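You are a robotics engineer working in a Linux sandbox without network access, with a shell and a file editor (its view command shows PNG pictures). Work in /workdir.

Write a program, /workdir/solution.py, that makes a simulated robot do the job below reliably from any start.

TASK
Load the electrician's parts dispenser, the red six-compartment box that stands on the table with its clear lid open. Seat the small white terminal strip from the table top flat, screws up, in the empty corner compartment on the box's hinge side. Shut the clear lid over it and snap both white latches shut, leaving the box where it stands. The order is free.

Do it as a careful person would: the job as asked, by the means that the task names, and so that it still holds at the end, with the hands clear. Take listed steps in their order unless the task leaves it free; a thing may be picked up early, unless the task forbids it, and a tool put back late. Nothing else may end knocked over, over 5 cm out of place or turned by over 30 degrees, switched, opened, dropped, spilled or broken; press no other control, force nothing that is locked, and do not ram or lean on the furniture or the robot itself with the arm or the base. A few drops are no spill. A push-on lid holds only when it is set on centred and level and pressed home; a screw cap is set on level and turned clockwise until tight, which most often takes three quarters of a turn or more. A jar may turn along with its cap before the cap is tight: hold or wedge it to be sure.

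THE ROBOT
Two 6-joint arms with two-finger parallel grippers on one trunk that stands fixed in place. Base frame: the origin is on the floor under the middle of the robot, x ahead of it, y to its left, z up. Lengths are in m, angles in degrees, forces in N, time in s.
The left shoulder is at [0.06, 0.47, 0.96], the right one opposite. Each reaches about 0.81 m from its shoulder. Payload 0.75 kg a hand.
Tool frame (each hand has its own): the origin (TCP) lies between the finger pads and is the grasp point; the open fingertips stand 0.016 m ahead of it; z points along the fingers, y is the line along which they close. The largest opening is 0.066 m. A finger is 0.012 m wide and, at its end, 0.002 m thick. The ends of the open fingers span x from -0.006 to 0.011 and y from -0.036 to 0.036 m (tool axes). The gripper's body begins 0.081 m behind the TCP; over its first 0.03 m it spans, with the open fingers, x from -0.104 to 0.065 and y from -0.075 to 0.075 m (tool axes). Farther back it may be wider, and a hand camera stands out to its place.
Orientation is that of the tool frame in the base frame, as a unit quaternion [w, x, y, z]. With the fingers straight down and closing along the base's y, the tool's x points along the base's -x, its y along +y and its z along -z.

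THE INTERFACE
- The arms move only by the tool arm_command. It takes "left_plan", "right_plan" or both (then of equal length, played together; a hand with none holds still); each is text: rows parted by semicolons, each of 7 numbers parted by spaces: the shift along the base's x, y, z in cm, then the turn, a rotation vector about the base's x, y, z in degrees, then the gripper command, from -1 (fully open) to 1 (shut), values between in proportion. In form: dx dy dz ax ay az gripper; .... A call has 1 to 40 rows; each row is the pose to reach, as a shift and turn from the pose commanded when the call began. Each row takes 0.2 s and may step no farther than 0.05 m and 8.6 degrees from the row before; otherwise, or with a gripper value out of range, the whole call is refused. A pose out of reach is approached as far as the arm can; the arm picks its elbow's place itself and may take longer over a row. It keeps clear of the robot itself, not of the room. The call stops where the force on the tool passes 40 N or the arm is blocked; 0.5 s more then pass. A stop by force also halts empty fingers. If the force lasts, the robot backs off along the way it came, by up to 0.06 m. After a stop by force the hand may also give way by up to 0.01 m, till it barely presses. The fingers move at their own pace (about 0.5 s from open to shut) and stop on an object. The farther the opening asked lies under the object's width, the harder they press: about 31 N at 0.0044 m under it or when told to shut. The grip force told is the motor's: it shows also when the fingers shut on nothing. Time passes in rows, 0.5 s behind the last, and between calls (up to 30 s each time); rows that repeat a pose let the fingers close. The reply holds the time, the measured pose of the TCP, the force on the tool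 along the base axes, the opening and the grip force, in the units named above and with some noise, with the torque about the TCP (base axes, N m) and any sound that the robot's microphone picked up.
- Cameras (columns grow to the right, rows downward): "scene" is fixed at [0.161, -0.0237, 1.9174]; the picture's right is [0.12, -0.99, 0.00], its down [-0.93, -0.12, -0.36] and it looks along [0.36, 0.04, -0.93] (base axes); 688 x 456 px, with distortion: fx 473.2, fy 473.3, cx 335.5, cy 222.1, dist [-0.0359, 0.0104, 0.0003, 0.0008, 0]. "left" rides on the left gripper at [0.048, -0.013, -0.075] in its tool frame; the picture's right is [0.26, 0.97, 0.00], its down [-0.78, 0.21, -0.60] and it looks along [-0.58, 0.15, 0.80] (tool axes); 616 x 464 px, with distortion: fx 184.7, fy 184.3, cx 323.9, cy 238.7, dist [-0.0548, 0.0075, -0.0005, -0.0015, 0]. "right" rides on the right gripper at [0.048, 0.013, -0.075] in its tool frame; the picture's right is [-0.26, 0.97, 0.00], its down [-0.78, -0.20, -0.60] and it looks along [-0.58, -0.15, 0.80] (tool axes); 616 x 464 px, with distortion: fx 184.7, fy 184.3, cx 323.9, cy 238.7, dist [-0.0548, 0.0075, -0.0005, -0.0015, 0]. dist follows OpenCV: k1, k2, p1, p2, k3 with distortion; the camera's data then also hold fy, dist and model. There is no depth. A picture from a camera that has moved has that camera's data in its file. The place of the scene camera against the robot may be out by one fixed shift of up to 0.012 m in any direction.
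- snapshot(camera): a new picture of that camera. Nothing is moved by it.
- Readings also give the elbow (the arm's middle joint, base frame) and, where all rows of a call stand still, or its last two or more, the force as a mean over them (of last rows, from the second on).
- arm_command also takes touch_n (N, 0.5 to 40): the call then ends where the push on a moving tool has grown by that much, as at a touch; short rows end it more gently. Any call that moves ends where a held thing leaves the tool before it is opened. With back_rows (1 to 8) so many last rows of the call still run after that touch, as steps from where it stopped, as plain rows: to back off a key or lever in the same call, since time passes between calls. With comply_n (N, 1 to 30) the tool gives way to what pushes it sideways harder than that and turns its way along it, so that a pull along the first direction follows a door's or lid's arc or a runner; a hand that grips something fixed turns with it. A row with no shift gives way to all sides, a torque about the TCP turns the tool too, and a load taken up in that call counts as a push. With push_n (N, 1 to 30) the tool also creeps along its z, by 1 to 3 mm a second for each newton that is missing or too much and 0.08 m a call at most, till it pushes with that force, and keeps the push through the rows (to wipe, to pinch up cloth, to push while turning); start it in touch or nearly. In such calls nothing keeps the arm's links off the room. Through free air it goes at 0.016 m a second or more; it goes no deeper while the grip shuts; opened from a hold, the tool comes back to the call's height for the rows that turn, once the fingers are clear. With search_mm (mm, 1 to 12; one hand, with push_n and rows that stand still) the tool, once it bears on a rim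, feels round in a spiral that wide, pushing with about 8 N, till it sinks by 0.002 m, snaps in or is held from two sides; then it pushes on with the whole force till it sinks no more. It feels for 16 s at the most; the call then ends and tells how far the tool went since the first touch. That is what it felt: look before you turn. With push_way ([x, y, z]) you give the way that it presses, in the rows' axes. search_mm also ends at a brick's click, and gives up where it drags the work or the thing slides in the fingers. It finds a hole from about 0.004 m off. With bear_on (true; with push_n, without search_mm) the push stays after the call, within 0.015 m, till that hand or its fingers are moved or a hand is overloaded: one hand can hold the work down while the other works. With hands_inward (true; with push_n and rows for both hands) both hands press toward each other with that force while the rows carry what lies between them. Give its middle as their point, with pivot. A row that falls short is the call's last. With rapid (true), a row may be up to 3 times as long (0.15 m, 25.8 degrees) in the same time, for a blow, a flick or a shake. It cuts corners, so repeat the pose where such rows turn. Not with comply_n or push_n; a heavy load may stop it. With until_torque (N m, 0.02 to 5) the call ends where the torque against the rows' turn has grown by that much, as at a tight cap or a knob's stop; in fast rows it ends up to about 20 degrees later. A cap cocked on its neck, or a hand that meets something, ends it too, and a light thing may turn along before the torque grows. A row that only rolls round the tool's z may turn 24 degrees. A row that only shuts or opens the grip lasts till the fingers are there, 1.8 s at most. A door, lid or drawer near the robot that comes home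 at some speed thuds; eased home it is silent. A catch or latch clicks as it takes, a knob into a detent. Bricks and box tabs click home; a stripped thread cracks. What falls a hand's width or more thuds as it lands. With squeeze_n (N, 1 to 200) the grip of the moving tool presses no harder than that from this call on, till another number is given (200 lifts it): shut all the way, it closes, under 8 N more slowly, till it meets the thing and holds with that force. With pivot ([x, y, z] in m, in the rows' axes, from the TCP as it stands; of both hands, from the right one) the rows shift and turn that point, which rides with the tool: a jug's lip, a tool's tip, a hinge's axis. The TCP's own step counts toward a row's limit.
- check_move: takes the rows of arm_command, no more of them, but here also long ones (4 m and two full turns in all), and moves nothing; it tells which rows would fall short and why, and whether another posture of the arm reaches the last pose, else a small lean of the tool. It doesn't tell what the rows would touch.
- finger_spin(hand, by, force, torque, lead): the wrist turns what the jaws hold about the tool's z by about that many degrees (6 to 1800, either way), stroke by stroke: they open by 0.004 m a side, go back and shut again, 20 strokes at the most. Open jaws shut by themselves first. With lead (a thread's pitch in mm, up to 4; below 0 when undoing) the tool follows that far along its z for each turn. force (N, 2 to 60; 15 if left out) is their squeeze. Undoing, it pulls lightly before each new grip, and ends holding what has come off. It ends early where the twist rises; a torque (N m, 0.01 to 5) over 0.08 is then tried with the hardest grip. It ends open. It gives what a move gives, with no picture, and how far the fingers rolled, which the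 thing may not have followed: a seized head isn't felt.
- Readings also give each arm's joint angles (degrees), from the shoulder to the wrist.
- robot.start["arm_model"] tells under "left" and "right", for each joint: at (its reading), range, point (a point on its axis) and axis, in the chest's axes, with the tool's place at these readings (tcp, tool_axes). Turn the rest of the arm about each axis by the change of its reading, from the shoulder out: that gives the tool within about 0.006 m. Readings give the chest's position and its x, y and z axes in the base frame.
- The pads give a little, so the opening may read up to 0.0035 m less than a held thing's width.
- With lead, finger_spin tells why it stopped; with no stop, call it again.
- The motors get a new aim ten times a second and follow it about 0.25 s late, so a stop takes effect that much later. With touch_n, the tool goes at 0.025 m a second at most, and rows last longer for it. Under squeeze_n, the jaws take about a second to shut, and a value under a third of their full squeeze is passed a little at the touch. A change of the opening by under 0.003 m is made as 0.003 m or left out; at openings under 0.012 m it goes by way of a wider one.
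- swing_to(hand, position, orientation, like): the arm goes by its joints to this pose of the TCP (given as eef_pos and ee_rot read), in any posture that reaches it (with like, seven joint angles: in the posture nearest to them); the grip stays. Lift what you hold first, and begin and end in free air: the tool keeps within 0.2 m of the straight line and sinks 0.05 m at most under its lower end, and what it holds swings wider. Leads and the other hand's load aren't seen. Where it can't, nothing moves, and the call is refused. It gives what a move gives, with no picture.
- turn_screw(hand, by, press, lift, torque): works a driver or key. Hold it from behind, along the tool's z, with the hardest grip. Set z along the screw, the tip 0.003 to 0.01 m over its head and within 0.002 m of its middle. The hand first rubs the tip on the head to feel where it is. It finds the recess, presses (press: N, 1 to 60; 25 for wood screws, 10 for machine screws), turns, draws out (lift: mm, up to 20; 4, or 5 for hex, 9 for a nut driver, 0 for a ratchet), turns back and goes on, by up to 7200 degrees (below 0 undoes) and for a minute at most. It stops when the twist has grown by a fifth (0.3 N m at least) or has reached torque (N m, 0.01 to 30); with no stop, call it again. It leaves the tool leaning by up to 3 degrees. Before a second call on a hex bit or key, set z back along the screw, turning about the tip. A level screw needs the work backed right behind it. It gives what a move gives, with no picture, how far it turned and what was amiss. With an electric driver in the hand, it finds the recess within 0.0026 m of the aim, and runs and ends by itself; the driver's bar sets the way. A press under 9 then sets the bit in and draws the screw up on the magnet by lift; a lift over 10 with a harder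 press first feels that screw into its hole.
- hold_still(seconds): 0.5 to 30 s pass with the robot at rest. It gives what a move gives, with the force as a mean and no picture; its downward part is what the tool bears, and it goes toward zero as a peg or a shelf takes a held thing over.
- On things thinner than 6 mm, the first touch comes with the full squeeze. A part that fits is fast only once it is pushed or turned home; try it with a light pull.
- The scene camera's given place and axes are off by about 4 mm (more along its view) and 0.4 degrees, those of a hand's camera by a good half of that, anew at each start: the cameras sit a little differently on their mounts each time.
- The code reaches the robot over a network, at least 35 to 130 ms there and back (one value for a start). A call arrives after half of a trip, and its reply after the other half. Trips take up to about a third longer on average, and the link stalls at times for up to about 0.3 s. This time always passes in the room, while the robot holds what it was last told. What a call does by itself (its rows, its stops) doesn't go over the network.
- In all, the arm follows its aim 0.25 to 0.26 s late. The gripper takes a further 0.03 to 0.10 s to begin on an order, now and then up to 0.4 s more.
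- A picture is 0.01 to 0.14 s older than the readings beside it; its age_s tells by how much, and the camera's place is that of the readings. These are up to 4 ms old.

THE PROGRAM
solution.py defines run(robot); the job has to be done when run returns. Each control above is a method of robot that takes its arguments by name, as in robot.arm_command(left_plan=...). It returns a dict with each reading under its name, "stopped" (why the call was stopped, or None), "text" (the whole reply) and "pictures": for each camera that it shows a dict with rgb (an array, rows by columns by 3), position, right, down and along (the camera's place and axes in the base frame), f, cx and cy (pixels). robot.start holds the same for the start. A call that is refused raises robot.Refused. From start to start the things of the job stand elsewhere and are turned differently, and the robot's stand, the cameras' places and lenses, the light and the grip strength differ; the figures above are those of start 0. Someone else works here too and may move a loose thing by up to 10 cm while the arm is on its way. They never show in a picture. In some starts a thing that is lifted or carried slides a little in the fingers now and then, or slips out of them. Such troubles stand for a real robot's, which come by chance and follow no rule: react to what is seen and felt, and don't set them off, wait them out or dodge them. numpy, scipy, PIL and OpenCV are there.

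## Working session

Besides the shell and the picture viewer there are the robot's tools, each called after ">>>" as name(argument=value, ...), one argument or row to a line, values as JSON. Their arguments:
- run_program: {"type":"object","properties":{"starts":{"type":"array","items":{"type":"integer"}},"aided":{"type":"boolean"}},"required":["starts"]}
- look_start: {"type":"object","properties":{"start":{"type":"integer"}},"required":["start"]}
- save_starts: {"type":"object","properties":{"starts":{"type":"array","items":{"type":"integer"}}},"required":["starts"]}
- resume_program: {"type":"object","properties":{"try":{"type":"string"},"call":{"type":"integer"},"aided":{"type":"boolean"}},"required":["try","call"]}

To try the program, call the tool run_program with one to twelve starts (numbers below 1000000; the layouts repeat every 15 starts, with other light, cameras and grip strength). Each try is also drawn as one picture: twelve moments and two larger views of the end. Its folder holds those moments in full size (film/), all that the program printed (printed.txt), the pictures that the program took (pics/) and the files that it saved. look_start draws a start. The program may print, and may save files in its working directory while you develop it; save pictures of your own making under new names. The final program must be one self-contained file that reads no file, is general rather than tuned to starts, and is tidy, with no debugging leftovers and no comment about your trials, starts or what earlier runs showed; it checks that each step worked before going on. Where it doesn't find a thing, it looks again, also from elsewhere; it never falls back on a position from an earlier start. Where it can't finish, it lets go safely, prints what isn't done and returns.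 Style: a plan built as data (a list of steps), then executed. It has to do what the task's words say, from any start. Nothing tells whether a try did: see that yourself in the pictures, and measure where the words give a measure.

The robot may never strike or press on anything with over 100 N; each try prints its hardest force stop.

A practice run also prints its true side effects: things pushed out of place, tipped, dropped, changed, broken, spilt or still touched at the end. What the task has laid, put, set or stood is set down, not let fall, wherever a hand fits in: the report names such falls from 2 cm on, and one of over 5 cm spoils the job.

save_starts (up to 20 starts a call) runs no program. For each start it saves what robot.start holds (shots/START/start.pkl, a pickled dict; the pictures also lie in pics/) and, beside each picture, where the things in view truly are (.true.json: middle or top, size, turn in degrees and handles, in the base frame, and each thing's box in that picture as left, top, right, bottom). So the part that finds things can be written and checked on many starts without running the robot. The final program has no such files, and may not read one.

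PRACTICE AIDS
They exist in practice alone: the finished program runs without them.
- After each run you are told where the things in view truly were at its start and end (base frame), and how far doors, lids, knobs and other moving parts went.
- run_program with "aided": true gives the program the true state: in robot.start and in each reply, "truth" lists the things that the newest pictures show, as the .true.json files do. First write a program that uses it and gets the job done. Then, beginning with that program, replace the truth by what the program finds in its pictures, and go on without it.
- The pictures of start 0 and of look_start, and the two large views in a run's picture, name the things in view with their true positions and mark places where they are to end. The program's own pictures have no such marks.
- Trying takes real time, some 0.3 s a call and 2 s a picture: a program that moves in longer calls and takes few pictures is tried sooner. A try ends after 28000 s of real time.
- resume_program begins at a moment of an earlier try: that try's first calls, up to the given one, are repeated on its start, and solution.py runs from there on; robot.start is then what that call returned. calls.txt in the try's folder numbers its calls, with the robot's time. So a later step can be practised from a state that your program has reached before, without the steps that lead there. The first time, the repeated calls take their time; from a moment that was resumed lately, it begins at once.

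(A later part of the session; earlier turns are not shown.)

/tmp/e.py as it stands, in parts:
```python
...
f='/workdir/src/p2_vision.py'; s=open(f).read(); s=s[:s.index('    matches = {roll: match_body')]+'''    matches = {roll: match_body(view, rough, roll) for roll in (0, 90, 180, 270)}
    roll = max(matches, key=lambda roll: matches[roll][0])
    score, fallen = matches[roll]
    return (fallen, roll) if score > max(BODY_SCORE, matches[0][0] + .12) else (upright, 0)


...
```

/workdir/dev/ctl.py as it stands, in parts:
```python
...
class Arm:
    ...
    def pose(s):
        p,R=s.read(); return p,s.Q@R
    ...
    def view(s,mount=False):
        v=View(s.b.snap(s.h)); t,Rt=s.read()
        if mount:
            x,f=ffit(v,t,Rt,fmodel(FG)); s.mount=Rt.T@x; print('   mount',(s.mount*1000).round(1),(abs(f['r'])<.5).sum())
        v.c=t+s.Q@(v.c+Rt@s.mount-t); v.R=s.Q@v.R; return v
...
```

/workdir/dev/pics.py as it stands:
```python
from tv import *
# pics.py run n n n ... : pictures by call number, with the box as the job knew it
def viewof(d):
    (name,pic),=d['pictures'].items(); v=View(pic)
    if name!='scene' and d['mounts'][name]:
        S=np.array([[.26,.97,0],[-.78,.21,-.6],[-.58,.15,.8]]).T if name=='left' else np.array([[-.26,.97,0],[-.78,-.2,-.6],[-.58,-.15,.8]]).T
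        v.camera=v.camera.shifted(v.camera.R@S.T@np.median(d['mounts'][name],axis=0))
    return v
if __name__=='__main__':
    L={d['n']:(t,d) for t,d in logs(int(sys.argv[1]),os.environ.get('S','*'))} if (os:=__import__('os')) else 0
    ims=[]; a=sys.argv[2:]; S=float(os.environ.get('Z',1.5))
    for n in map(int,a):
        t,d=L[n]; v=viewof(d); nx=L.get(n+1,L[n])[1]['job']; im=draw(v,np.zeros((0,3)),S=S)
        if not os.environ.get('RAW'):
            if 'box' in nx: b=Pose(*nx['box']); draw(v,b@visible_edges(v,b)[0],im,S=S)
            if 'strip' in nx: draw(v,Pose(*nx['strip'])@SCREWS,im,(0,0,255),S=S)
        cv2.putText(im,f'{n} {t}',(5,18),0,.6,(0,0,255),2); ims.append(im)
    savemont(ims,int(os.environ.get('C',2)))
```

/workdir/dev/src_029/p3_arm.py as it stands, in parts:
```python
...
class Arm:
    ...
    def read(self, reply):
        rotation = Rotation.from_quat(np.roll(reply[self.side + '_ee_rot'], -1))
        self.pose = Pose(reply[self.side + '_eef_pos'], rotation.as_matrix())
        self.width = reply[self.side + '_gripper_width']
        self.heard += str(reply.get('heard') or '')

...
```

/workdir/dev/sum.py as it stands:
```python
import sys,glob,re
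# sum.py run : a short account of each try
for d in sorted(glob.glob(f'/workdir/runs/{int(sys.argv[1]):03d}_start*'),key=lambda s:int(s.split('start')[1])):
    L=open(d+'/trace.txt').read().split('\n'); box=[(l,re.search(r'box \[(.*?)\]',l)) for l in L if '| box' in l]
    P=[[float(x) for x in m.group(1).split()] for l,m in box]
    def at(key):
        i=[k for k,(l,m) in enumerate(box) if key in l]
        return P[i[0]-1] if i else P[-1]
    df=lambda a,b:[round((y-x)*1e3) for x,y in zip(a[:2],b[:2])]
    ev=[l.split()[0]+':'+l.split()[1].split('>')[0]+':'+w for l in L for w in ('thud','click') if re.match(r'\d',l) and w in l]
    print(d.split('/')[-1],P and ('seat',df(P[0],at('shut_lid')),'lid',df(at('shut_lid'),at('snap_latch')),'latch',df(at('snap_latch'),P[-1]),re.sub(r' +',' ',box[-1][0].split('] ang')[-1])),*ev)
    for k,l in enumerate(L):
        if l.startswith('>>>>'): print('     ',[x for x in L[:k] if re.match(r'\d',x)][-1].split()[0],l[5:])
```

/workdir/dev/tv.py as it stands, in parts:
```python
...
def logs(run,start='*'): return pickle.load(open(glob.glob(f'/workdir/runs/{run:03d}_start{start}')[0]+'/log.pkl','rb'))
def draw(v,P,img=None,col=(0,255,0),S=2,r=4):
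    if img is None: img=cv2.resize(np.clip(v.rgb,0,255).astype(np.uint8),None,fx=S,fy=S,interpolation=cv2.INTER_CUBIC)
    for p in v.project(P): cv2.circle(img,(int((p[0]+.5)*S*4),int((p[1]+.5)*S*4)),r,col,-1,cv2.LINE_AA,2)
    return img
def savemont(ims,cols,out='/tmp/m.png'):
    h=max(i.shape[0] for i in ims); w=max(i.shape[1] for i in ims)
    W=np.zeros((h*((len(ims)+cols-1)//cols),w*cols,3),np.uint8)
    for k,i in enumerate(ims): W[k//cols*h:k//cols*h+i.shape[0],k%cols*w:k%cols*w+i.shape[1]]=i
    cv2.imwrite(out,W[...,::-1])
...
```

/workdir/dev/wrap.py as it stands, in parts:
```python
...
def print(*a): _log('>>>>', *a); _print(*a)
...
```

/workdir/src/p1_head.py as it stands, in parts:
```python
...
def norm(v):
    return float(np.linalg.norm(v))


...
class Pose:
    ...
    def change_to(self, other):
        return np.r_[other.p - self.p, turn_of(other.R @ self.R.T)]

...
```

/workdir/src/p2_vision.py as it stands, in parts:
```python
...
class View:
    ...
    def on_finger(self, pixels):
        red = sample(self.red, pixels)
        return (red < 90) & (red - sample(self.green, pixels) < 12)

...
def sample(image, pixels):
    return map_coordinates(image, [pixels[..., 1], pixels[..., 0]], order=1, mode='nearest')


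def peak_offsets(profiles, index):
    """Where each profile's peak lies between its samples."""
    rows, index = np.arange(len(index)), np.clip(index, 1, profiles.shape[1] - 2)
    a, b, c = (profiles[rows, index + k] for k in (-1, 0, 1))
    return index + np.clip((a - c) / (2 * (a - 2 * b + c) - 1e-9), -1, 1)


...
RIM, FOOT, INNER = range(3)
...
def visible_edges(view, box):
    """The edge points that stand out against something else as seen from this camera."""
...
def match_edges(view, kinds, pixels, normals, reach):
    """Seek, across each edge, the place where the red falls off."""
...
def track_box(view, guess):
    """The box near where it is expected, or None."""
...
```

>>> run_program(
  starts=[141,142,144],
  aided=true,
)

```text
start 141: the program ran to its end; ended at 680 s after 377 calls; force stops 0; side effects: none; picture: runs/032_start141/film.png
truly, at the start (base frame, m): terminal strip middle [0.371, -0.033, 0.887], turned 119.0 degrees; empty corner of the wiring compartment box top [0.566, 0.059, 0.888], turned -90.0 degrees; wiring compartment box lid middle [0.62, 0.124, 0.995], turned to 91.9 degrees (shut 0.0, open 92.0); wiring compartment box left latch middle [0.448, 0.185, 0.928], turned to 45.5 degrees (shut 0.0, open 80.0); wiring compartment box right latch middle [0.449, 0.061, 0.928], turned to 45.3 degrees (shut 0.0, open 80.0); voltage pen switch middle [0.448, 0.322, 0.903], slid to 0.0 (shut 0.0, open 0.01); voltage pen middle [0.46, 0.281, 0.889], turned -74.0 degrees; cartridge fuse middle [0.498, 0.126, 0.899], turned -87.0 degrees; wiring compartment box middle [0.533, 0.124, 0.908], turned -90.0 degrees; wire connector middle [0.503, 0.055, 0.9], turned -97.0 degrees; cartridge fuse middle [0.567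, 0.186, 0.892], turned -88.0 degrees; wire connector middle [0.567, 0.12, 0.893], turned -86.0 degrees
truly, at the end (base frame, m): terminal strip middle [0.574, 0.044, 0.891], turned 149.0 degrees; empty corner of the wiring compartment box top [0.571, 0.047, 0.884], turned -86.0 degrees; wiring compartment box lid middle [0.532, 0.11, 0.925], turned to -0.0 degrees (shut 0.0, open 92.0); wiring compartment box left latch middle [0.454, 0.167, 0.922], turned to 0.0 degrees (shut 0.0, open 80.0); wiring compartment box right latch middle [0.462, 0.043, 0.922], turned to 0.0 degrees (shut 0.0, open 80.0); voltage pen switch middle [0.445, 0.325, 0.903], slid to 0.0 (shut 0.0, open 0.01); voltage pen middle [0.456, 0.283, 0.889], turned -76.0 degrees; cartridge fuse middle [0.497, 0.109, 0.889], turned -84.0 degrees; wiring compartment box middle [0.533, 0.11, 0.901], turned -86.0 degrees; cartridge fuse middle [0.559, 0.172, 0.889], turned -78.0 degrees; wire connector middle [0.504, 0.034, 0.89], turned -93.0 degrees; wire connector middle [0.568, 0.106, 0.89], turned -83.0 degrees
truly, parts that move: wiring compartment box lid turns from 0 (shut) to 92 (open) degrees: 91.9 at the start, -0 to 92 on the way, -0 at the end; wiring compartment box left latch turns from 0 (shut) to 80 (open) degrees: 45.5 at the start, -0 to 45.8 on the way, 0 at the end; wiring compartment box right latch turns from 0 (shut) to 80 (open) degrees: 45.3 at the start, -0 to 45.4 on the way, 0 at the end; voltage pen switch slides from 0 (shut) to 10 (open) mm: 0 at the start, 0 to 0 on the way, 0 at the end; cabinet lift pawl turns from 0 (shut) to 40 (open) degrees: 0 at the start, 0 to 0 on the way, 0 at the end; pipe bender lever turns from 0 (shut) to 100 (open) degrees: 0 at the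 start, 0 to 0 on the way, 0 at the end; cross-line laser switch slides from 0 (shut) to 24 (open) mm: 0 at the start, 0 to 0 on the way, 0 at the end; socket parts drawer slides from 0 (shut) to 372 (open) mm: 0 at the start, 0 to 0 on the way, 0 at the end
tipping to 90
Could not tip: the strip has moved.
tipping to 90
tipped 270
Could not tip: tipped on purpose.
Could not seat the strip: the strip did not go down into the corner.
Done: the strip is seated, the lid is shut and both latches have clicked.

start 142: the program ran to its end; ended at 712 s after 354 calls; force stops 0; side effects: none; picture: runs/032_start142/film.png
truly, at the start (base frame, m): terminal strip middle [0.442, 0.083, 0.887], turned 139.0 degrees; empty corner of the wiring compartment box top [0.616, 0.109, 0.888], turned -90.0 degrees; wiring compartment box lid middle [0.67, 0.174, 0.995], turned to 91.9 degrees (shut 0.0, open 92.0); wiring compartment box left latch middle [0.498, 0.235, 0.928], turned to 45.5 degrees (shut 0.0, open 80.0); wiring compartment box right latch middle [0.499, 0.111, 0.928], turned to 45.3 degrees (shut 0.0, open 80.0); voltage pen switch middle [0.498, 0.372, 0.903], slid to 0.0 (shut 0.0, open 0.01); voltage pen middle [0.51, 0.331, 0.889], turned -74.0 degrees; cartridge fuse middle [0.548, 0.176, 0.899], turned -87.0 degrees; wire connector middle [0.553, 0.105, 0.9], turned -97.0 degrees; wiring compartment box middle [0.583, 0.174, 0.908], turned -90.0 degrees
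truly, at the end (base frame, m): terminal strip middle [0.623, 0.094, 0.893], turned -36.0 degrees; empty corner of the wiring compartment box top [0.625, 0.101, 0.886], turned -88.0 degrees; wiring compartment box lid middle [0.588, 0.162, 0.93], turned to -0.0 degrees (shut 0.0, open 92.0); wiring compartment box left latch middle [0.512, 0.222, 0.93], turned to 0.0 degrees (shut 0.0, open 80.0); wiring compartment box right latch middle [0.515, 0.098, 0.924], turned to 0.0 degrees (shut 0.0, open 80.0); voltage pen switch middle [0.496, 0.371, 0.914], slid to 0.0 (shut 0.0, open 0.01); voltage pen middle [0.508, 0.331, 0.895], turned -73.0 degrees; cartridge fuse middle [0.557, 0.164, 0.893], turned -84.0 degrees
truly, parts that move: wiring compartment box lid turns from 0 (shut) to 92 (open) degrees: 91.9 at the start, -0 to 91.9 on the way, -0 at the end; wiring compartment box left latch turns from 0 (shut) to 80 (open) degrees: 45.5 at the start, -0 to 45.7 on the way, 0 at the end; wiring compartment box right latch turns from 0 (shut) to 80 (open) degrees: 45.3 at the start, -0 to 45.4 on the way, 0 at the end; voltage pen switch slides from 0 (shut) to 10 (open) mm: 0 at the start, 0 to 0 on the way, 0 at the end; cross-line laser switch slides from 0 (shut) to 24 (open) mm: 0 at the start, 0 to 0 on the way, 0 at the end; socket parts drawer slides from 0 (shut) to 372 (open) mm: 0 at the start, 0 to 0 on the way, 0 at the end; pipe bender lever turns from 0 (shut) to 100 (open) degrees: 0 at the start, 0 to 0 on the way, 0 at the end; last length of the pipe in the bender turns from 0 (shut) to 30 (open) degrees: 0 at the start, 0 to 0 on the way, 0 at the end
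tipping to 180
tipped 180
Could not tip: tipped on purpose.
Done: the strip is seated, the lid is shut and both latches have clicked.

start 144: the program ran to its end; ended at 434 s after 252 calls; force stops 0; side effects: none; picture: runs/032_start144/film.png
truly, at the start (base frame, m): terminal strip middle [0.492, -0.152, 0.887], turned -125.0 degrees; empty corner of the wiring compartment box top [0.566, 0.009, 0.888], turned -90.0 degrees; wiring compartment box lid middle [0.62, 0.074, 0.995], turned to 91.9 degrees (shut 0.0, open 92.0); wiring compartment box left latch middle [0.448, 0.135, 0.928], turned to 45.5 degrees (shut 0.0, open 80.0); wiring compartment box right latch middle [0.449, 0.011, 0.928], turned to 45.3 degrees (shut 0.0, open 80.0); voltage pen switch middle [0.448, 0.272, 0.903], slid to 0.0 (shut 0.0, open 0.01); voltage pen middle [0.46, 0.231, 0.889], turned -74.0 degrees; cartridge fuse middle [0.498, 0.076, 0.899], turned -87.0 degrees; wire connector middle [0.503, 0.005, 0.9], turned -97.0 degrees; wiring compartment box middle [0.533, 0.074, 0.908], turned -90.0 degrees; cartridge fuse middle [0.567, 0.136, 0.892], turned -88.0 degrees; wire connector middle [0.567, 0.07, 0.893], turned -86.0 degrees
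truly, at the end (base frame, m): terminal strip middle [0.564, 0.003, 0.893], turned 147.0 degrees; empty corner of the wiring compartment box top [0.563, 0.009, 0.886], turned -90.0 degrees; wiring compartment box lid middle [0.528, 0.072, 0.931], turned to -0.0 degrees (shut 0.0, open 92.0); wiring compartment box left latch middle [0.443, 0.135, 0.922], turned to 45.6 degrees (shut 0.0, open 80.0); wiring compartment box right latch middle [0.454, 0.011, 0.925], turned to 0.0 degrees (shut 0.0, open 80.0); voltage pen switch middle [0.448, 0.271, 0.908], slid to 0.0 (shut 0.0, open 0.01); voltage pen middle [0.46, 0.23, 0.892], turned -74.0 degrees; cartridge fuse middle [0.495, 0.076, 0.895], turned -88.0 degrees; wiring compartment box middle [0.529, 0.073, 0.907], turned -90.0 degrees; wire connector middle [0.498, 0.005, 0.892], turned -98.0 degrees; cartridge fuse middle [0.566, 0.136, 0.898], turned -89.0 degrees; wire connector middle [0.564, 0.068, 0.895], turned -87.0 degrees
truly, parts that move: wiring compartment box lid turns from 0 (shut) to 92 (open) degrees: 91.9 at the start, -0 to 92 on the way, -0 at the end; wiring compartment box left latch turns from 0 (shut) to 80 (open) degrees: 45.5 at the start, 45.5 to 45.6 on the way, 45.6 at the end; wiring compartment box right latch turns from 0 (shut) to 80 (open) degrees: 45.3 at the start, -0 to 45.4 on the way, 0 at the end; voltage pen switch slides from 0 (shut) to 10 (open) mm: 0 at the start, 0 to 0 on the way, 0 at the end; pipe bender lever turns from 0 (shut) to 100 (open) degrees: 0 at the start, 0 to 0 on the way, 0 at the end; cross-line laser switch slides from 0 (shut) to 24 (open) mm: 0 at the start, 0 to 0 on the way, 0 at the end; socket parts drawer slides from 0 (shut) to 372 (open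) mm: 0 at the start, 0 to 0 on the way, 0 at the end; last length of the pipe in the bender turns from 0 (shut) to 30 (open) degrees: 0 at the start, 0 to 0 on the way, 0 at the end
tipping to 90
tipped 270
Could not tip: tipped on purpose.
Could not snap the left latch: the box is not where it was.
Could not snap the left latch: the box is not where it was.
Could not snap the left latch: the box is not where it was.
Could not snap the left latch: the box is not where it was.
Could not snap the left latch: the box is not where it was.
Not done: snap the left latch, take the hands away.
```

```bash
cd /workdir/dev; python3 sum.py 32; grep -n "box is not where" -B16 ../runs/032_start144/trace.txt | cut -c1-200 | head -60
```

```text
032_start141 ('seat', [1, -1], 'lid', [-6, -8], 'latch', [3, -5], ' -0.0,0.0,0.0 strip [0.574 0.044 0.891] inbox [ 36. -68. -31.] y149.0 t0') 324:shut_lid:thud 345:snap_latch:click 368:snap_latch:click
      17 tipping to 90
      28 Could not tip: the strip has moved.
      44 tipping to 90
      93 tipped 270
      93 Could not tip: tipped on purpose.
      219 Could not seat the strip: the strip did not go down into the corner.
      377 Done: the strip is seated, the lid is shut and both latches have clicked.
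032_start142 ('seat', [-1, 2], 'lid', [-3, -3], 'latch', [8, -10], ' -0.0,0.0,0.0 strip [0.623 0.094 0.893] inbox [ 31. -71. -30.] y-36.0 t3') 299:shut_lid:thud 321:snap_latch:click 345:snap_latch:click
      13 tipping to 180
      106 tipped 180
      106 Could not tip: tipped on purpose.
      354 Done: the strip is seated, the lid is shut and both latches have clicked.
032_start144 ('seat', [-1, 3], 'lid', [-4, -4], 'latch', [-1, 0], ' -0.0,45.6,0.0 strip [0.564 0.003 0.893] inbox [ 35. -70. -31.] y147.0 t3') 174:shut_lid:thud 194:snap_latch:click
      13 tipping to 90
      39 tipped 270
      39 Could not tip: tipped on purpose.
      203 Could not snap the left latch: the box is not where it was.
      214 Could not snap the left latch: the box is not where it was.
      225 Could not snap the left latch: the box is not where it was.
      236 Could not snap the left latch: the box is not where it was.
      247 Could not snap the left latch: the box is not where it was.
      252 Not done: snap the left latch, take the hands away.
369-194 snap_latch>pinch_latch>follow l 345.9 [0.4591 0.0114 0.9395] w 0.043 7.2 Fz 15.3  click  | box [0.528 0.072 0.927] [ 3.2 -0.  -0.9] ang -0.0,45.6,-0.0 strip [0.563 0.003 0.893] inbox [ 36. -70
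370-         miss [-1.9  1.1  2.1  0.4 -0.2 -0.6] q [ 47.  35.  66.   6.  51. 129.]
371-195 snap_latch>pinch_latch>grip l 347.3 [0.4589 0.0115 0.9394] w 0.0451 3.1 Fz 16.2    | box [0.529 0.072 0.927] [ 3.2  0.  -0.5] ang -0.0,45.6,0.0 strip [0.563 0.003 0.893] inbox [ 35. -71. -30.]
372-196 snap_latch>pinch_latch>follow l 348.4 [0.4602 0.0107 0.9401] w 0.0439 0.1 Fz 4.2    | box [0.53  0.071 0.927] [ 3.2 -0.  -0.5] ang -0.0,45.6,-0.0 strip [0.564 0.003 0.893] inbox [ 35. -70. -31
373-         miss [ 1.3 -0.8  0.7 -0.6  0.1  1. ] q [ 47.  35.  66.   6.  51. 130.]
374-197 snap_latch>pinch_latch>follow l 349.6 [0.4596 0.0136 0.9436] w 0.0499 0.0 Fz -1.7    | box [0.53  0.072 0.927] [ 3.3 -0.  -0.5] ang -0.0,45.6,0.0 strip [0.564 0.003 0.893] inbox [ 35. -70. -31
375-         miss [ 0.9  0.5 -1.8  0.3  0.2 -0. ] q [ 47.  34.  66.   6.  52. 130.]
376-198 snap_latch>withdraw>follow l 351.3 [0.4486 0.0321 0.9812] w 0.0499 0.0 Fz -1.4   
377-         miss [ 0.3  0.7 -2.1  0.2  0.1  0.3] q [ 47.  29.  69.   6.  56. 131.]
378-      track_box (([-0.5,1.3,-1.,0.2,0.1,0.]),([142,113]),([3.9,-1.9,-0.4])) 0.6s
379-200 snap_latch>go>travel>swing l 353.9 [0.2423 0.2751 1.1677] w 0.0499 0.1 Fz 6.4   
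380-201 snap_latch>go>travel>swing l 354.8 [0.2658 0.3027 1.168 ] w 0.0499 0.0 Fz 6.3   
381-202 snap_latch>go>travel>swing l 357.0 [0.4258 0.1592 0.9968] w 0.0499 0.1 Fz 5.4   
382-203 snap_latch>go>follow l 358.2 [0.4259 0.1603 0.9865] w 0.066 0.0 Fz 6.5   
383-         miss [ 0.4  0.2  2.2 -0.1 -0.2  0.3] q [ 39.   5. 105.   6.  35. 118.]
384-      track_box None 0.6s
385:>>>> Could not snap the left latch: the box is not where it was.
386-205 clear_hands>park>withdraw>follow l 361.6 [0.3965 0.1876 1.0458] w 0.066 0.0 Fz 1.2   
387-         miss [-1.7  0.6  1.5 -0.1 -0.1 -0.1] q [ 38.  -5. 106.   5.  45. 118.]
388-206 clear_hands>park>travel>swing l 363.6 [0.2682 0.305  1.1641] w 0.066 0.1 Fz -7.2   
389-207 clear_hands>park>travel>swing l 365.1 [0.1953 0.2426 1.166 ] w 0.066 0.0 Fz -5.5   
390-208 clear_hands>park>travel>swing l 366.6 [0.2537 0.1424 1.2026] w 0.066 0.1 Fz -17.7   
391-209 look_over_box>go>travel>swing l 368.2 [0.1945 0.2415 1.168 ] w 0.066 0.0 Fz 10.3   
392-210 look_over_box>go>travel>swing l 369.9 [0.2252 0.2635 1.1677] w 0.066 0.1 Fz 4.3   
393-211 look_over_box>go>travel>swing l 372.0 [0.4199 0.0433 0.9933] w 0.066 0.1 Fz -1.3   
394-212 look_over_box>go>follow l 372.7 [0.4214 0.0401 0.9847] w 0.066 0.0 Fz -1.7   
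395-         miss [ 0.7 -0.3  0.6 -0.2 -0.3  0. ] q [ 51.  20.  85.  -6.  41. 136.]
396-      track_box (([-0.7,-1.6,0.2,-0.5,0.3,-0.6]),([142,148]),([3.4,-1.6,-1.])) 0.4s
397-214 snap_latch>go>follow l 375.3 [0.4261 0.1598 0.9855] w 0.066 0.1 Fz 1.3   
398-         miss [ 0.1 -0.2  1.2  0.2 -0.1 -0.1] q [ 38.   5. 105.   7.  36. 115.]
399-      track_box None 0.5s
400:>>>> Could not snap the left latch: the box is not where it was.
401-216 clear_hands>park>withdraw>follow l 378.2 [0.3964 0.1887 1.0402] w 0.066 0.1 Fz -5.5   
402-         miss [-3.   1.6 -3.3  0.3  0.7 -0. ] q [ 38.  -5. 106.   7.  46. 116.]
403-217 clear_hands>park>travel>swing l 380.2 [0.2697 0.3072 1.1643] w 0.066 0.1 Fz -6.5   
404-218 clear_hands>park>travel>swing l 381.7 [0.1949 0.2424 1.1659] w 0.066 0.1 Fz -8.6   
405-219 clear_hands>park>travel>swing l 383.2 [0.2536 0.142  1.2026] w 0.066 0.1 Fz -17.7   
406-220 look_over_box>go>travel>swing l 384.8 [0.1944 0.2412 1.1689] w 0.066 0.1 Fz 9.9   
407-221 look_over_box>go>travel>swing l 386.5 [0.2264 0.2636 1.1682] w 0.066 0.0 Fz 10.2   
408-222 look_over_box>go>travel>swing l 388.6 [0.419  0.0434 0.9941] w 0.066 0.1 Fz -1.5   
409-223 look_over_box>go>follow l 389.3 [0.4208 0.0391 0.9876] w 0.066 0.1 Fz 4.9   
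410-         miss [ 0.8 -1.2  2.5 -0.7 -0.2  0.1] q [ 51.  19.  85.  -4.  41. 135.]
411-      track_box (([-0.2,0.1,-0.3,0.1,-0.1,-0.]),([151,137]),([3.5,-1.7,-1.])) 0.7s
412-225 snap_latch>go>follow l 392.1 [0.4244 0.1594 0.984 ] w 0.066 0.1 Fz 0.8   
413-         miss [-1.4 -0.6 -0.1  0.2  0.2 -0.2] q [ 39.   5. 105.   8.  36. 115.]
414-      track_box None 0.5s
415:>>>> Could not snap the left latch: the box is not where it was.
416-227 clear_hands>park>withdraw>follow l 395.1 [0.397  0.1887 1.0412] w 0.066 0.0 Fz -0.3   
417-         miss [-1.1  1.8 -0.8  0.2  0.2 -0.1] q [ 37.  -5. 106.   7.  46. 115.]
418-228 clear_hands>park>travel>swing l 397.1 [0.2704 0.3086 1.1641] w 0.066 0.1 Fz -7.3   
419-229 clear_hands>park>travel>swing l 398.6 [0.1954 0.2416 1.1652] w 0.066 0.1 Fz -3.5   
420-230 clear_hands>park>travel>swing l 400.2 [0.2539 0.1424 1.2028] w 0.066 0.0 Fz -17.9   
421-231 look_over_box>go>travel>swing l 401.7 [0.1949 0.2415 1.1685] w 0.066 0.1 Fz 9.2   
422-232 look_over_box>go>travel>swing l 403.5 [0.2259 0.264  1.1678] w 0.066 0.0 Fz 4.2   
423-233 look_over_box>go>travel>swing l 405.6 [0.4188 0.0429 0.9932] w 0.066 0.1 Fz -1.3   
424-234 look_over_box>go>follow l 406.3 [0.4197 0.0401 0.9848] w 0.066 0.1 Fz 3.0   
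425-         miss [-0.1 -0.3  0.2  0.   0.2  0.3] q [ 51.  20.  85.  -4.  42. 136.]
426-      track_box (([0.3,0.3,0.4,-0.1,0.1,0.1]),([158,128]),([3.4,-1.6,-0.9])) 0.7s
427-236 snap_latch>go>follow l 409.1 [0.4267 0.1606 0.9848] w 0.066 0.0 Fz 1.1   
428-         miss [ 0.6  0.4  0.2 -0.1  0.3  0.1] q [ 38.   5. 105.   8.  36. 115.]
```

```bash
cd /workdir/dev; cat > t51.py <<'EOF'
from pics import *
ims=[]; cache={}
for a in sys.argv[1:]:
    r,s,n=map(int,a.split(':'))
    if (r,s) not in cache: cache[r,s]={d['n']:(t,d) for t,d in logs(r,s)}
    t,d=cache[r,s][n]; v=viewof(d); g=Pose(*d['job']['box'])
    F=[]; bb=best_box
    def best_box(fits,needed): F[:]=fits; return bb(fits,needed)
    track_box(v,g); best_box=bb
    print(a,[(int(f.agreeing),int(f.missing),(g.change_to(f.pose)*[1e3,1e3,1e3,1,1,1]).round().tolist()) for f in F])
    b=max(F,key=lambda f:f.agreeing-f.missing/2).pose
    points,kinds,pixels,normals=visible_edges(v,b); found,good=match_edges(v,kinds,pixels,normals,2); ok=good&(abs(((pixels-found)*normals).sum(1))<1)
    print('   kinds agree',[(int(ok[kinds==k].sum()),int((~ok&~v.on_finger(pixels))[kinds==k].sum())) for k in range(3)])
    im=draw(v,b@points[ok],S=1.6); draw(v,b@points[~ok&~v.on_finger(pixels)],im,(0,0,255),S=1.6); ims.append(im[40:560,100:900])
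savemont(ims,2)
EOF
python3 t51.py 32:144:204 32:144:213 32:144:215 32:144:226
```

```text
32:144:204 []Traceback (most recent call last):
  File "/workdir/dev/t51.py", line 11, in <module>
    b=max(F,key=lambda f:f.agreeing-f.missing/2).pose
      ~~~^^^^^^^^^^^^^^^^^^^^^^^^^^^^^^^^^^^^^^^
ValueError: max() iterable argument is empty
```

View /tmp/m.png

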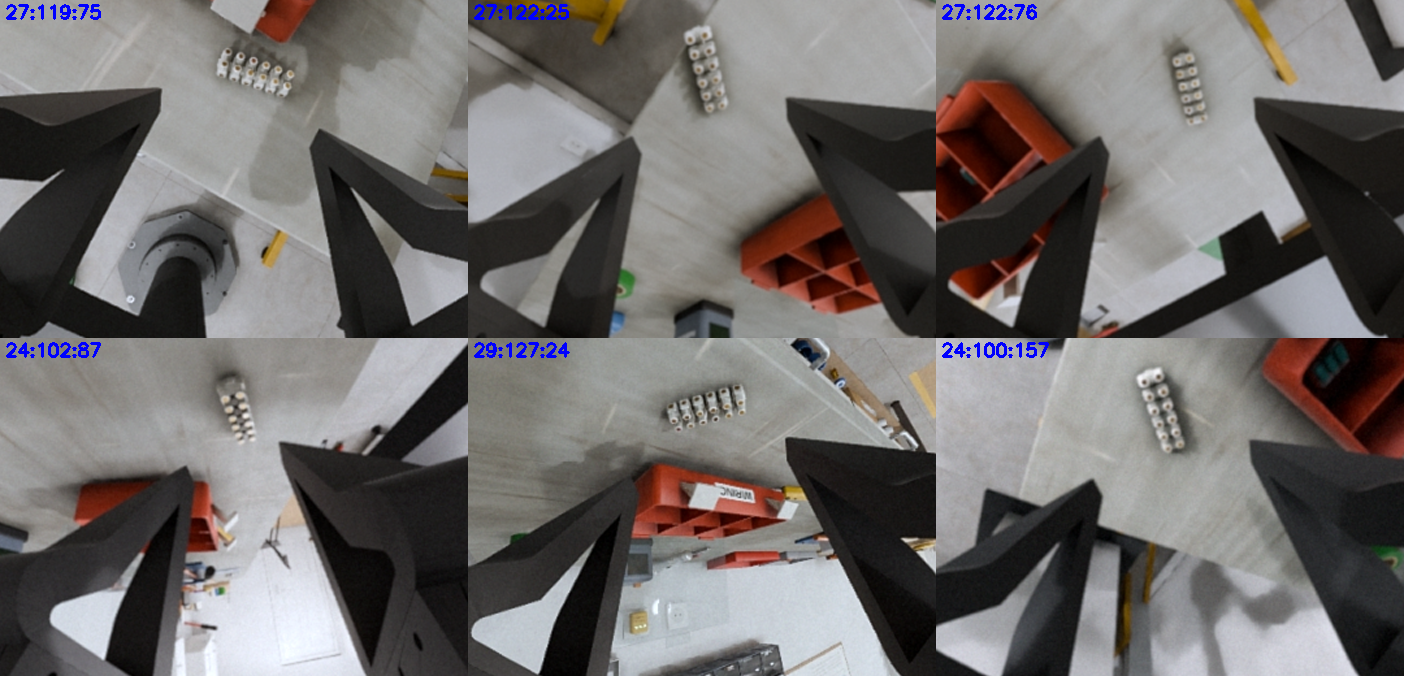

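```bash
cd /workdir/dev; python3 - <<'EOF'
s=open('t51.py').read()
s=s.replace("from pics import *","from pics import *\nimport tv\nbb=best_box").replace("F=[]; bb=best_box","F=[]").replace("    track_box(v,g); best_box=bb","    tv.best_box=best_box; track_box(v,g)")
open('t51.py','w').write(s)
EOF
python3 t51.py 32:144:204 32:144:213 32:144:215 32:144:226
```

```text
32:144:204 [(127, 148, [-0.0, 0.0, -0.0, -1.0, -1.0, -1.0]), (127, 148, [-0.0, 0.0, -0.0, -1.0, -1.0, -1.0]), (127, 148, [-0.0, 0.0, -0.0, -1.0, -0.0, -1.0]), (121, 154, [-0.0, 0.0, -0.0, -1.0, -1.0, -1.0]), (94, 205, [9.0, 23.0, -10.0, -0.0, -11.0, -1.0]), (128, 147, [-0.0, 0.0, -0.0, -1.0, -1.0, -1.0])]
   kinds agree [(22, 22), (30, 33), (80, 88)]
32:144:213 [(141, 151, [-1.0, -2.0, 0.0, -0.0, 0.0, -1.0]), (142, 150, [-1.0, -2.0, 0.0, -0.0, 0.0, -1.0]), (143, 148, [-1.0, -2.0, 0.0, -0.0, 0.0, -1.0]), (145, 147, [-1.0, -2.0, 0.0, -0.0, 0.0, -1.0]), (88, 166, [10.0, 24.0, -11.0, -1.0, -11.0, -2.0]), (147, 144, [-1.0, -2.0, 0.0, -0.0, 0.0, -1.0])]
   kinds agree [(75, 6), (20, 43), (53, 95)]
32:144:215 [(116, 158, [1.0, 3.0, -0.0, -0.0, -1.0, -0.0]), (113, 161, [1.0, 3.0, -0.0, -1.0, -1.0, -0.0]), (114, 160, [1.0, 3.0, -0.0, -0.0, -1.0, 0.0]), (87, 212, [10.0, 23.0, -10.0, 0.0, -11.0, -0.0]), (111, 163, [1.0, 3.0, -0.0, -0.0, -1.0, -0.0]), (112, 162, [1.0, 3.0, -1.0, -1.0, -1.0, -0.0])]
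   kinds agree [(20, 23), (27, 36), (75, 93)]
32:144:226 [(117, 156, [1.0, 3.0, 0.0, -0.0, -1.0, 0.0]), (108, 165, [1.0, 3.0, 0.0, -0.0, -1.0, 0.0]), (90, 208, [11.0, 23.0, -11.0, 0.0, -11.0, -0.0]), (115, 158, [1.0, 3.0, 0.0, 0.0, -1.0, 0.0]), (115, 158, [1.0, 3.0, 0.0, -0.0, -1.0, 0.0])]
   kinds agree [(17, 25), (25, 38), (79, 89)]
```

View /tmp/m.png

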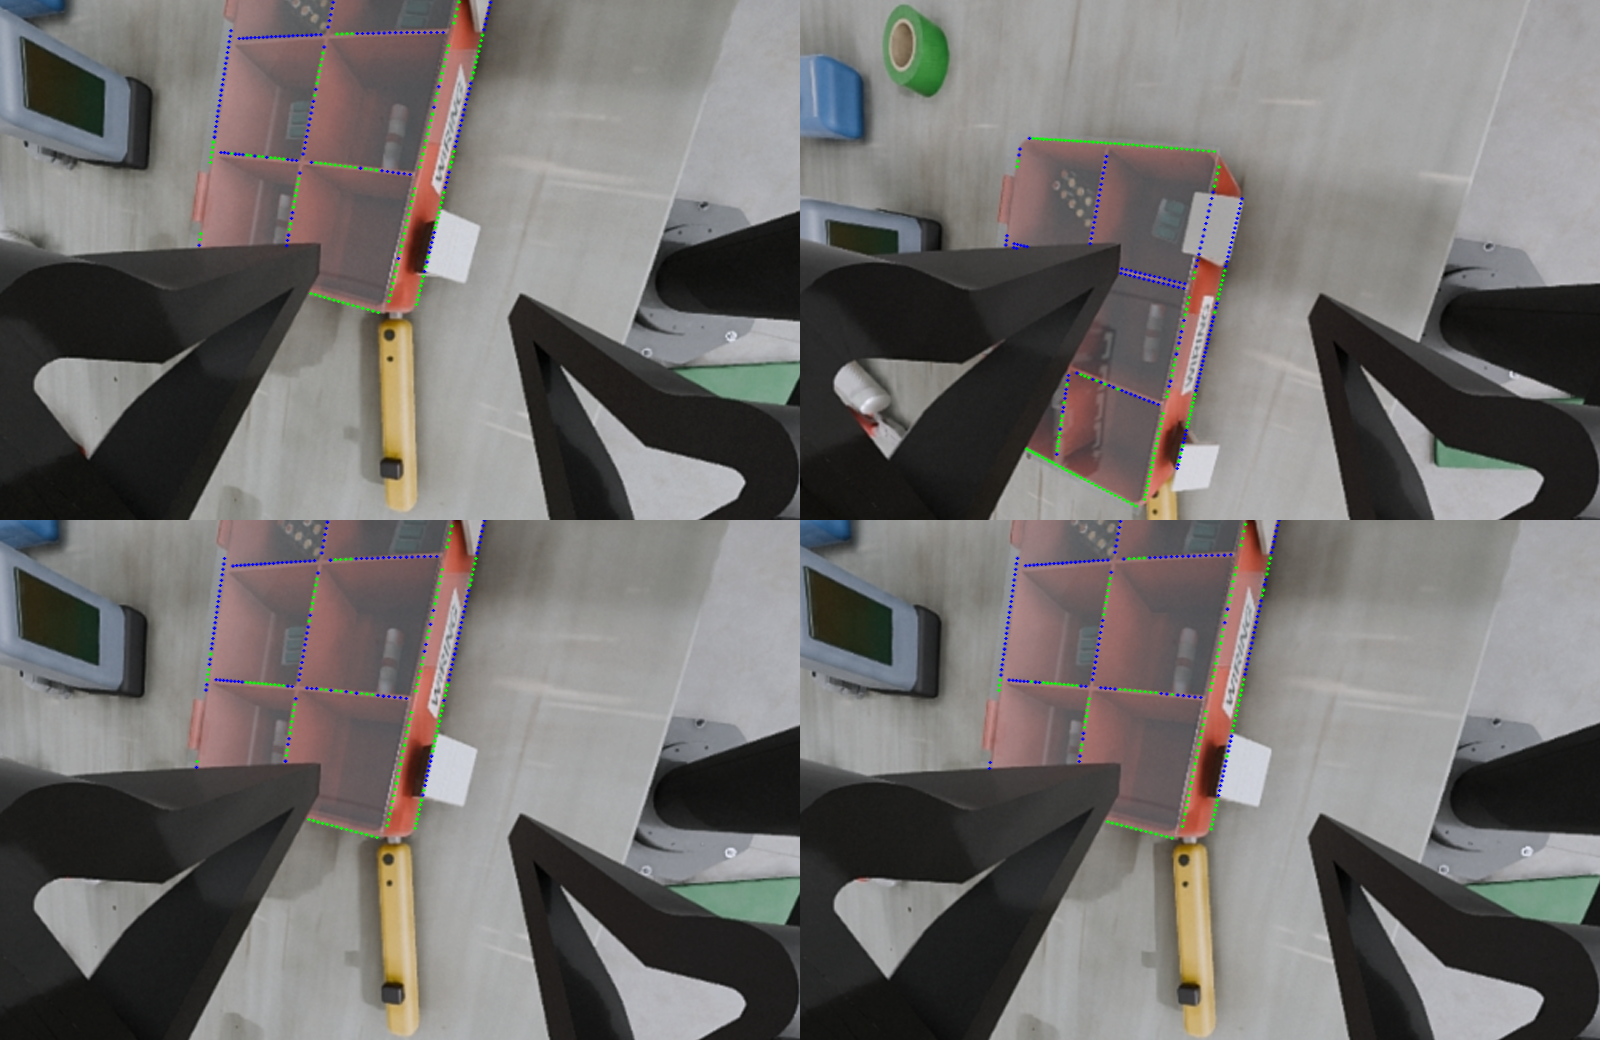

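```bash
cd /workdir/dev; cat > t52.py <<'EOF'
from pics import *
import tv,os
from multiprocessing import Pool
bb=best_box; F=[]
def spy(fits,needed): F[:]=fits; return bb(fits,needed)
tv.best_box=spy
if os.path.exists(os.environ.get('V','')): exec(open(os.environ['V']).read(),vars(tv))
KEY=os.environ.get('K','snap_latch,look_over_box').split(',')
def one(path):
    L=pickle.load(open(path+'/log.pkl','rb')); out=[]
    for t,d in L:
        if not d.get('pictures') or 'scene' in d['pictures'] or not any(k in t for k in KEY): continue
        v=viewof(d); g=Pose(*d['job']['box']); F.clear(); r=tv.track_box(v,g)
        if not F: continue
        b=max(F,key=lambda f:f.agreeing-f.missing/2); wrong=[f for f in F if norm(f.pose.p-b.pose.p)>.008 and f.agreeing>45]
        w=max([f.agreeing/max(f.missing,1) for f in wrong],default=0)
        p,k,px,nm=visible_edges(v,b.pose); red=sample((v.red-v.green)/(v.red+v.green+10),px-2*nm)[~v.on_finger(px)]
        out.append((path[-12:],d['n'],int(b.agreeing),int(b.missing),w,r is not None,np.median(red),b.pose.p,b.pose.R))
    return out
if __name__=='__main__':
    cv2.setNumThreads(1); t=time.time()
    with Pool(2) as p: R=p.map(one,[f for r in (24,27,29,32) for f in sorted(glob.glob(f'/workdir/runs/{r:03d}_start*'))][::int(os.environ.get('N',1))],1)
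    pickle.dump(R,open(os.environ.get('O','/tmp/t52.pkl'),'wb'))
    rows=[(min(r[2]/max(r[3],1) for r in X),X) for X in R if X]
    for m,X in sorted(rows,key=lambda x:x[0])[:int(os.environ.get('TOP',12))]:
        print(X[0][0],'red',np.median([r[6] for r in X]).round(2),' '.join(f'{r[2]}/{r[3]}' for r in X[:11]),'wrong',round(max(r[4] for r in X),2))
    A=sum(R,[]); print(len(A),'lost',sum(not r[5] for r in A),'ratio',np.percentile([r[2]/max(r[3],1) for r in A],[0,2,10,50]).round(2),'wrong',np.percentile([r[4] for r in A],[50,90,98,100]).round(2),'red',np.percentile([r[6] for r in A],[0,10,50,90,100]).round(2),round(time.time()-t))
EOF
OMP_NUM_THREADS=1 python3 t52.py
```

```text
027_start122 red 0.16 228/48 185/100 176/93 155/96 123/130 165/87 166/115 153/115 124/131 159/53 147/145 wrong 0.79
032_start144 red 0.14 238/60 164/111 161/105 163/96 126/134 148/107 128/147 147/144 116/158 158/130 117/156 wrong 0.92
029_start126 red 0.15 242/30 207/131 184/111 172/95 144/125 162/95 181/88 153/110 125/122 134/76 170/167 wrong 0.78
027_start123 red 0.16 236/50 176/94 182/80 174/86 131/129 157/91 173/109 155/100 135/108 186/85 wrong 0.93
024_start104 red 0.16 234/57 203/131 184/88 154/108 141/127 183/74 162/122 144/113 148/103 219/135 wrong 0.6
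027_start115 red 0.16 228/54 153/107 178/94 158/100 141/118 153/96 175/108 154/97 130/116 197/80 wrong 0.95
029_start124 red 0.18 272/35 197/64 194/68 188/71 140/117 180/69 191/93 189/72 172/80 218/65 wrong 0.96
024_start102 red 0.17 234/45 202/76 195/75 191/77 147/122 176/85 183/95 167/91 152/96 184/98 wrong 0.97
024_start107 red 0.16 229/46 189/85 166/101 176/81 138/108 183/76 177/112 166/99 152/98 202/90 wrong 0.85
/024_start14 red 0.16 240/47 211/114 184/86 173/89 148/115 177/77 172/108 178/87 147/106 206/148 wrong 0.78
027_start113 red 0.17 242/42 225/94 206/55 167/94 151/113 160/36 205/86 186/77 145/100 163/35 wrong 0.92
027_start116 red 0.17 247/67 183/95 175/96 167/94 139/103 175/83 180/106 187/82 168/81 218/49 wrong 0.91
316 lost 12 ratio [0.73 0.89 1.28 2.3 ] wrong [0.65 0.94 1.11 3.6 ] red [0.13 0.15 0.18 0.22 0.41] 118
```

```bash
cd /workdir/dev; mk(){ cat > $1 <<EOF
def match_edges(view, kinds, pixels, normals, reach):
    span = np.arange(-reach - 2, reach + 2.01, .5)
    across = pixels[:, None] + normals[:, None] * span[:, None]
    red, green = sample(view.red, across), sample(view.green, across)
    excess = red - green
    redness = excess / (red + green + 10)
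    vivid = np.clip(np.percentile(redness.max(1), 60) / $2, $3, 1)
    inside, outside, fall = redness[:, 1:-7], redness[:, 8:], excess[:, 3:-5] - excess[:, 5:-3]
    outline = (outside < .55 * inside) & (outside < .2) & (green[:, 8:] > 45)
    merit = fall * (inside > .12 * vivid) * np.where(kinds[:, None] == INNER, outside > .08 * vivid, outline)
    best = (np.minimum(merit, 30 + .1 * merit) * (1 - .3 * abs(span[4:-4]) / reach)).argmax(1)
    found = pixels + normals * (span[4] + .5 * peak_offsets(fall, best))[:, None]
    return found, merit[np.arange(len(best)), best] > 5 * vivid
EOF
}; mk /tmp/v1.py .3 .4; mk /tmp/v2.py .4 .3; export OMP_NUM_THREADS=1 TOP=6; V=/tmp/v1.py O=/tmp/o1.pkl python3 t52.py; V=/tmp/v2.py O=/tmp/o2.pkl python3 t52.py
```

```text
024_start103 red 0.19 235/50 246/33 232/36 226/39 205/68 179/76 239/44 224/38 217/27 195/85 wrong 1.43
032_start144 red 0.14 238/60 282/17 234/31 228/34 230/31 178/75 231/44 247/47 230/44 233/56 236/36 wrong 1.54
027_start115 red 0.16 228/54 214/28 232/40 224/36 212/48 176/74 239/45 222/34 213/34 229/47 wrong 1.64
024_start105 red 0.19 253/37 258/53 225/35 221/43 219/42 178/74 232/46 226/38 218/30 206/39 wrong 1.72
024_start100 red 0.17 235/45 236/33 244/25 219/49 223/37 181/72 252/35 232/29 222/26 217/63 wrong 1.65
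029_start117 red 0.19 243/37 232/56 236/35 221/45 212/45 188/74 242/31 225/35 216/24 230/46 wrong 1.69
316 lost 0 ratio [2.29 2.55 3.37 5.67] wrong [0.94 1.36 1.71 2.16] red [0.13 0.15 0.18 0.22 0.41] 103
027_start122 red 0.15 228/48 227/42 237/34 218/42 215/49 197/59 242/40 236/35 211/42 185/28 213/63 wrong 1.43
027_start115 red 0.16 228/54 216/27 250/22 239/26 238/24 179/71 252/33 239/18 220/27 236/40 wrong 1.8
024_start103 red 0.18 235/50 255/25 242/27 237/31 235/40 184/72 251/35 235/27 227/17 203/78 wrong 1.86
029_start117 red 0.19 243/37 253/35 244/26 239/27 237/25 189/73 246/27 238/22 222/19 232/44 wrong 2.0
024_start102 red 0.17 234/45 241/38 234/36 242/27 238/31 192/72 255/22 240/22 230/19 217/66 wrong 1.18
029_start128 red 0.19 256/32 285/39 240/25 235/27 237/22 190/70 259/25 243/16 226/16 239/41 wrong 1.78
316 lost 0 ratio [2.49 2.72 4.03 8.7 ] wrong [1.03 1.62 1.89 2.  ] red [0.13 0.15 0.18 0.22 0.41] 95
```

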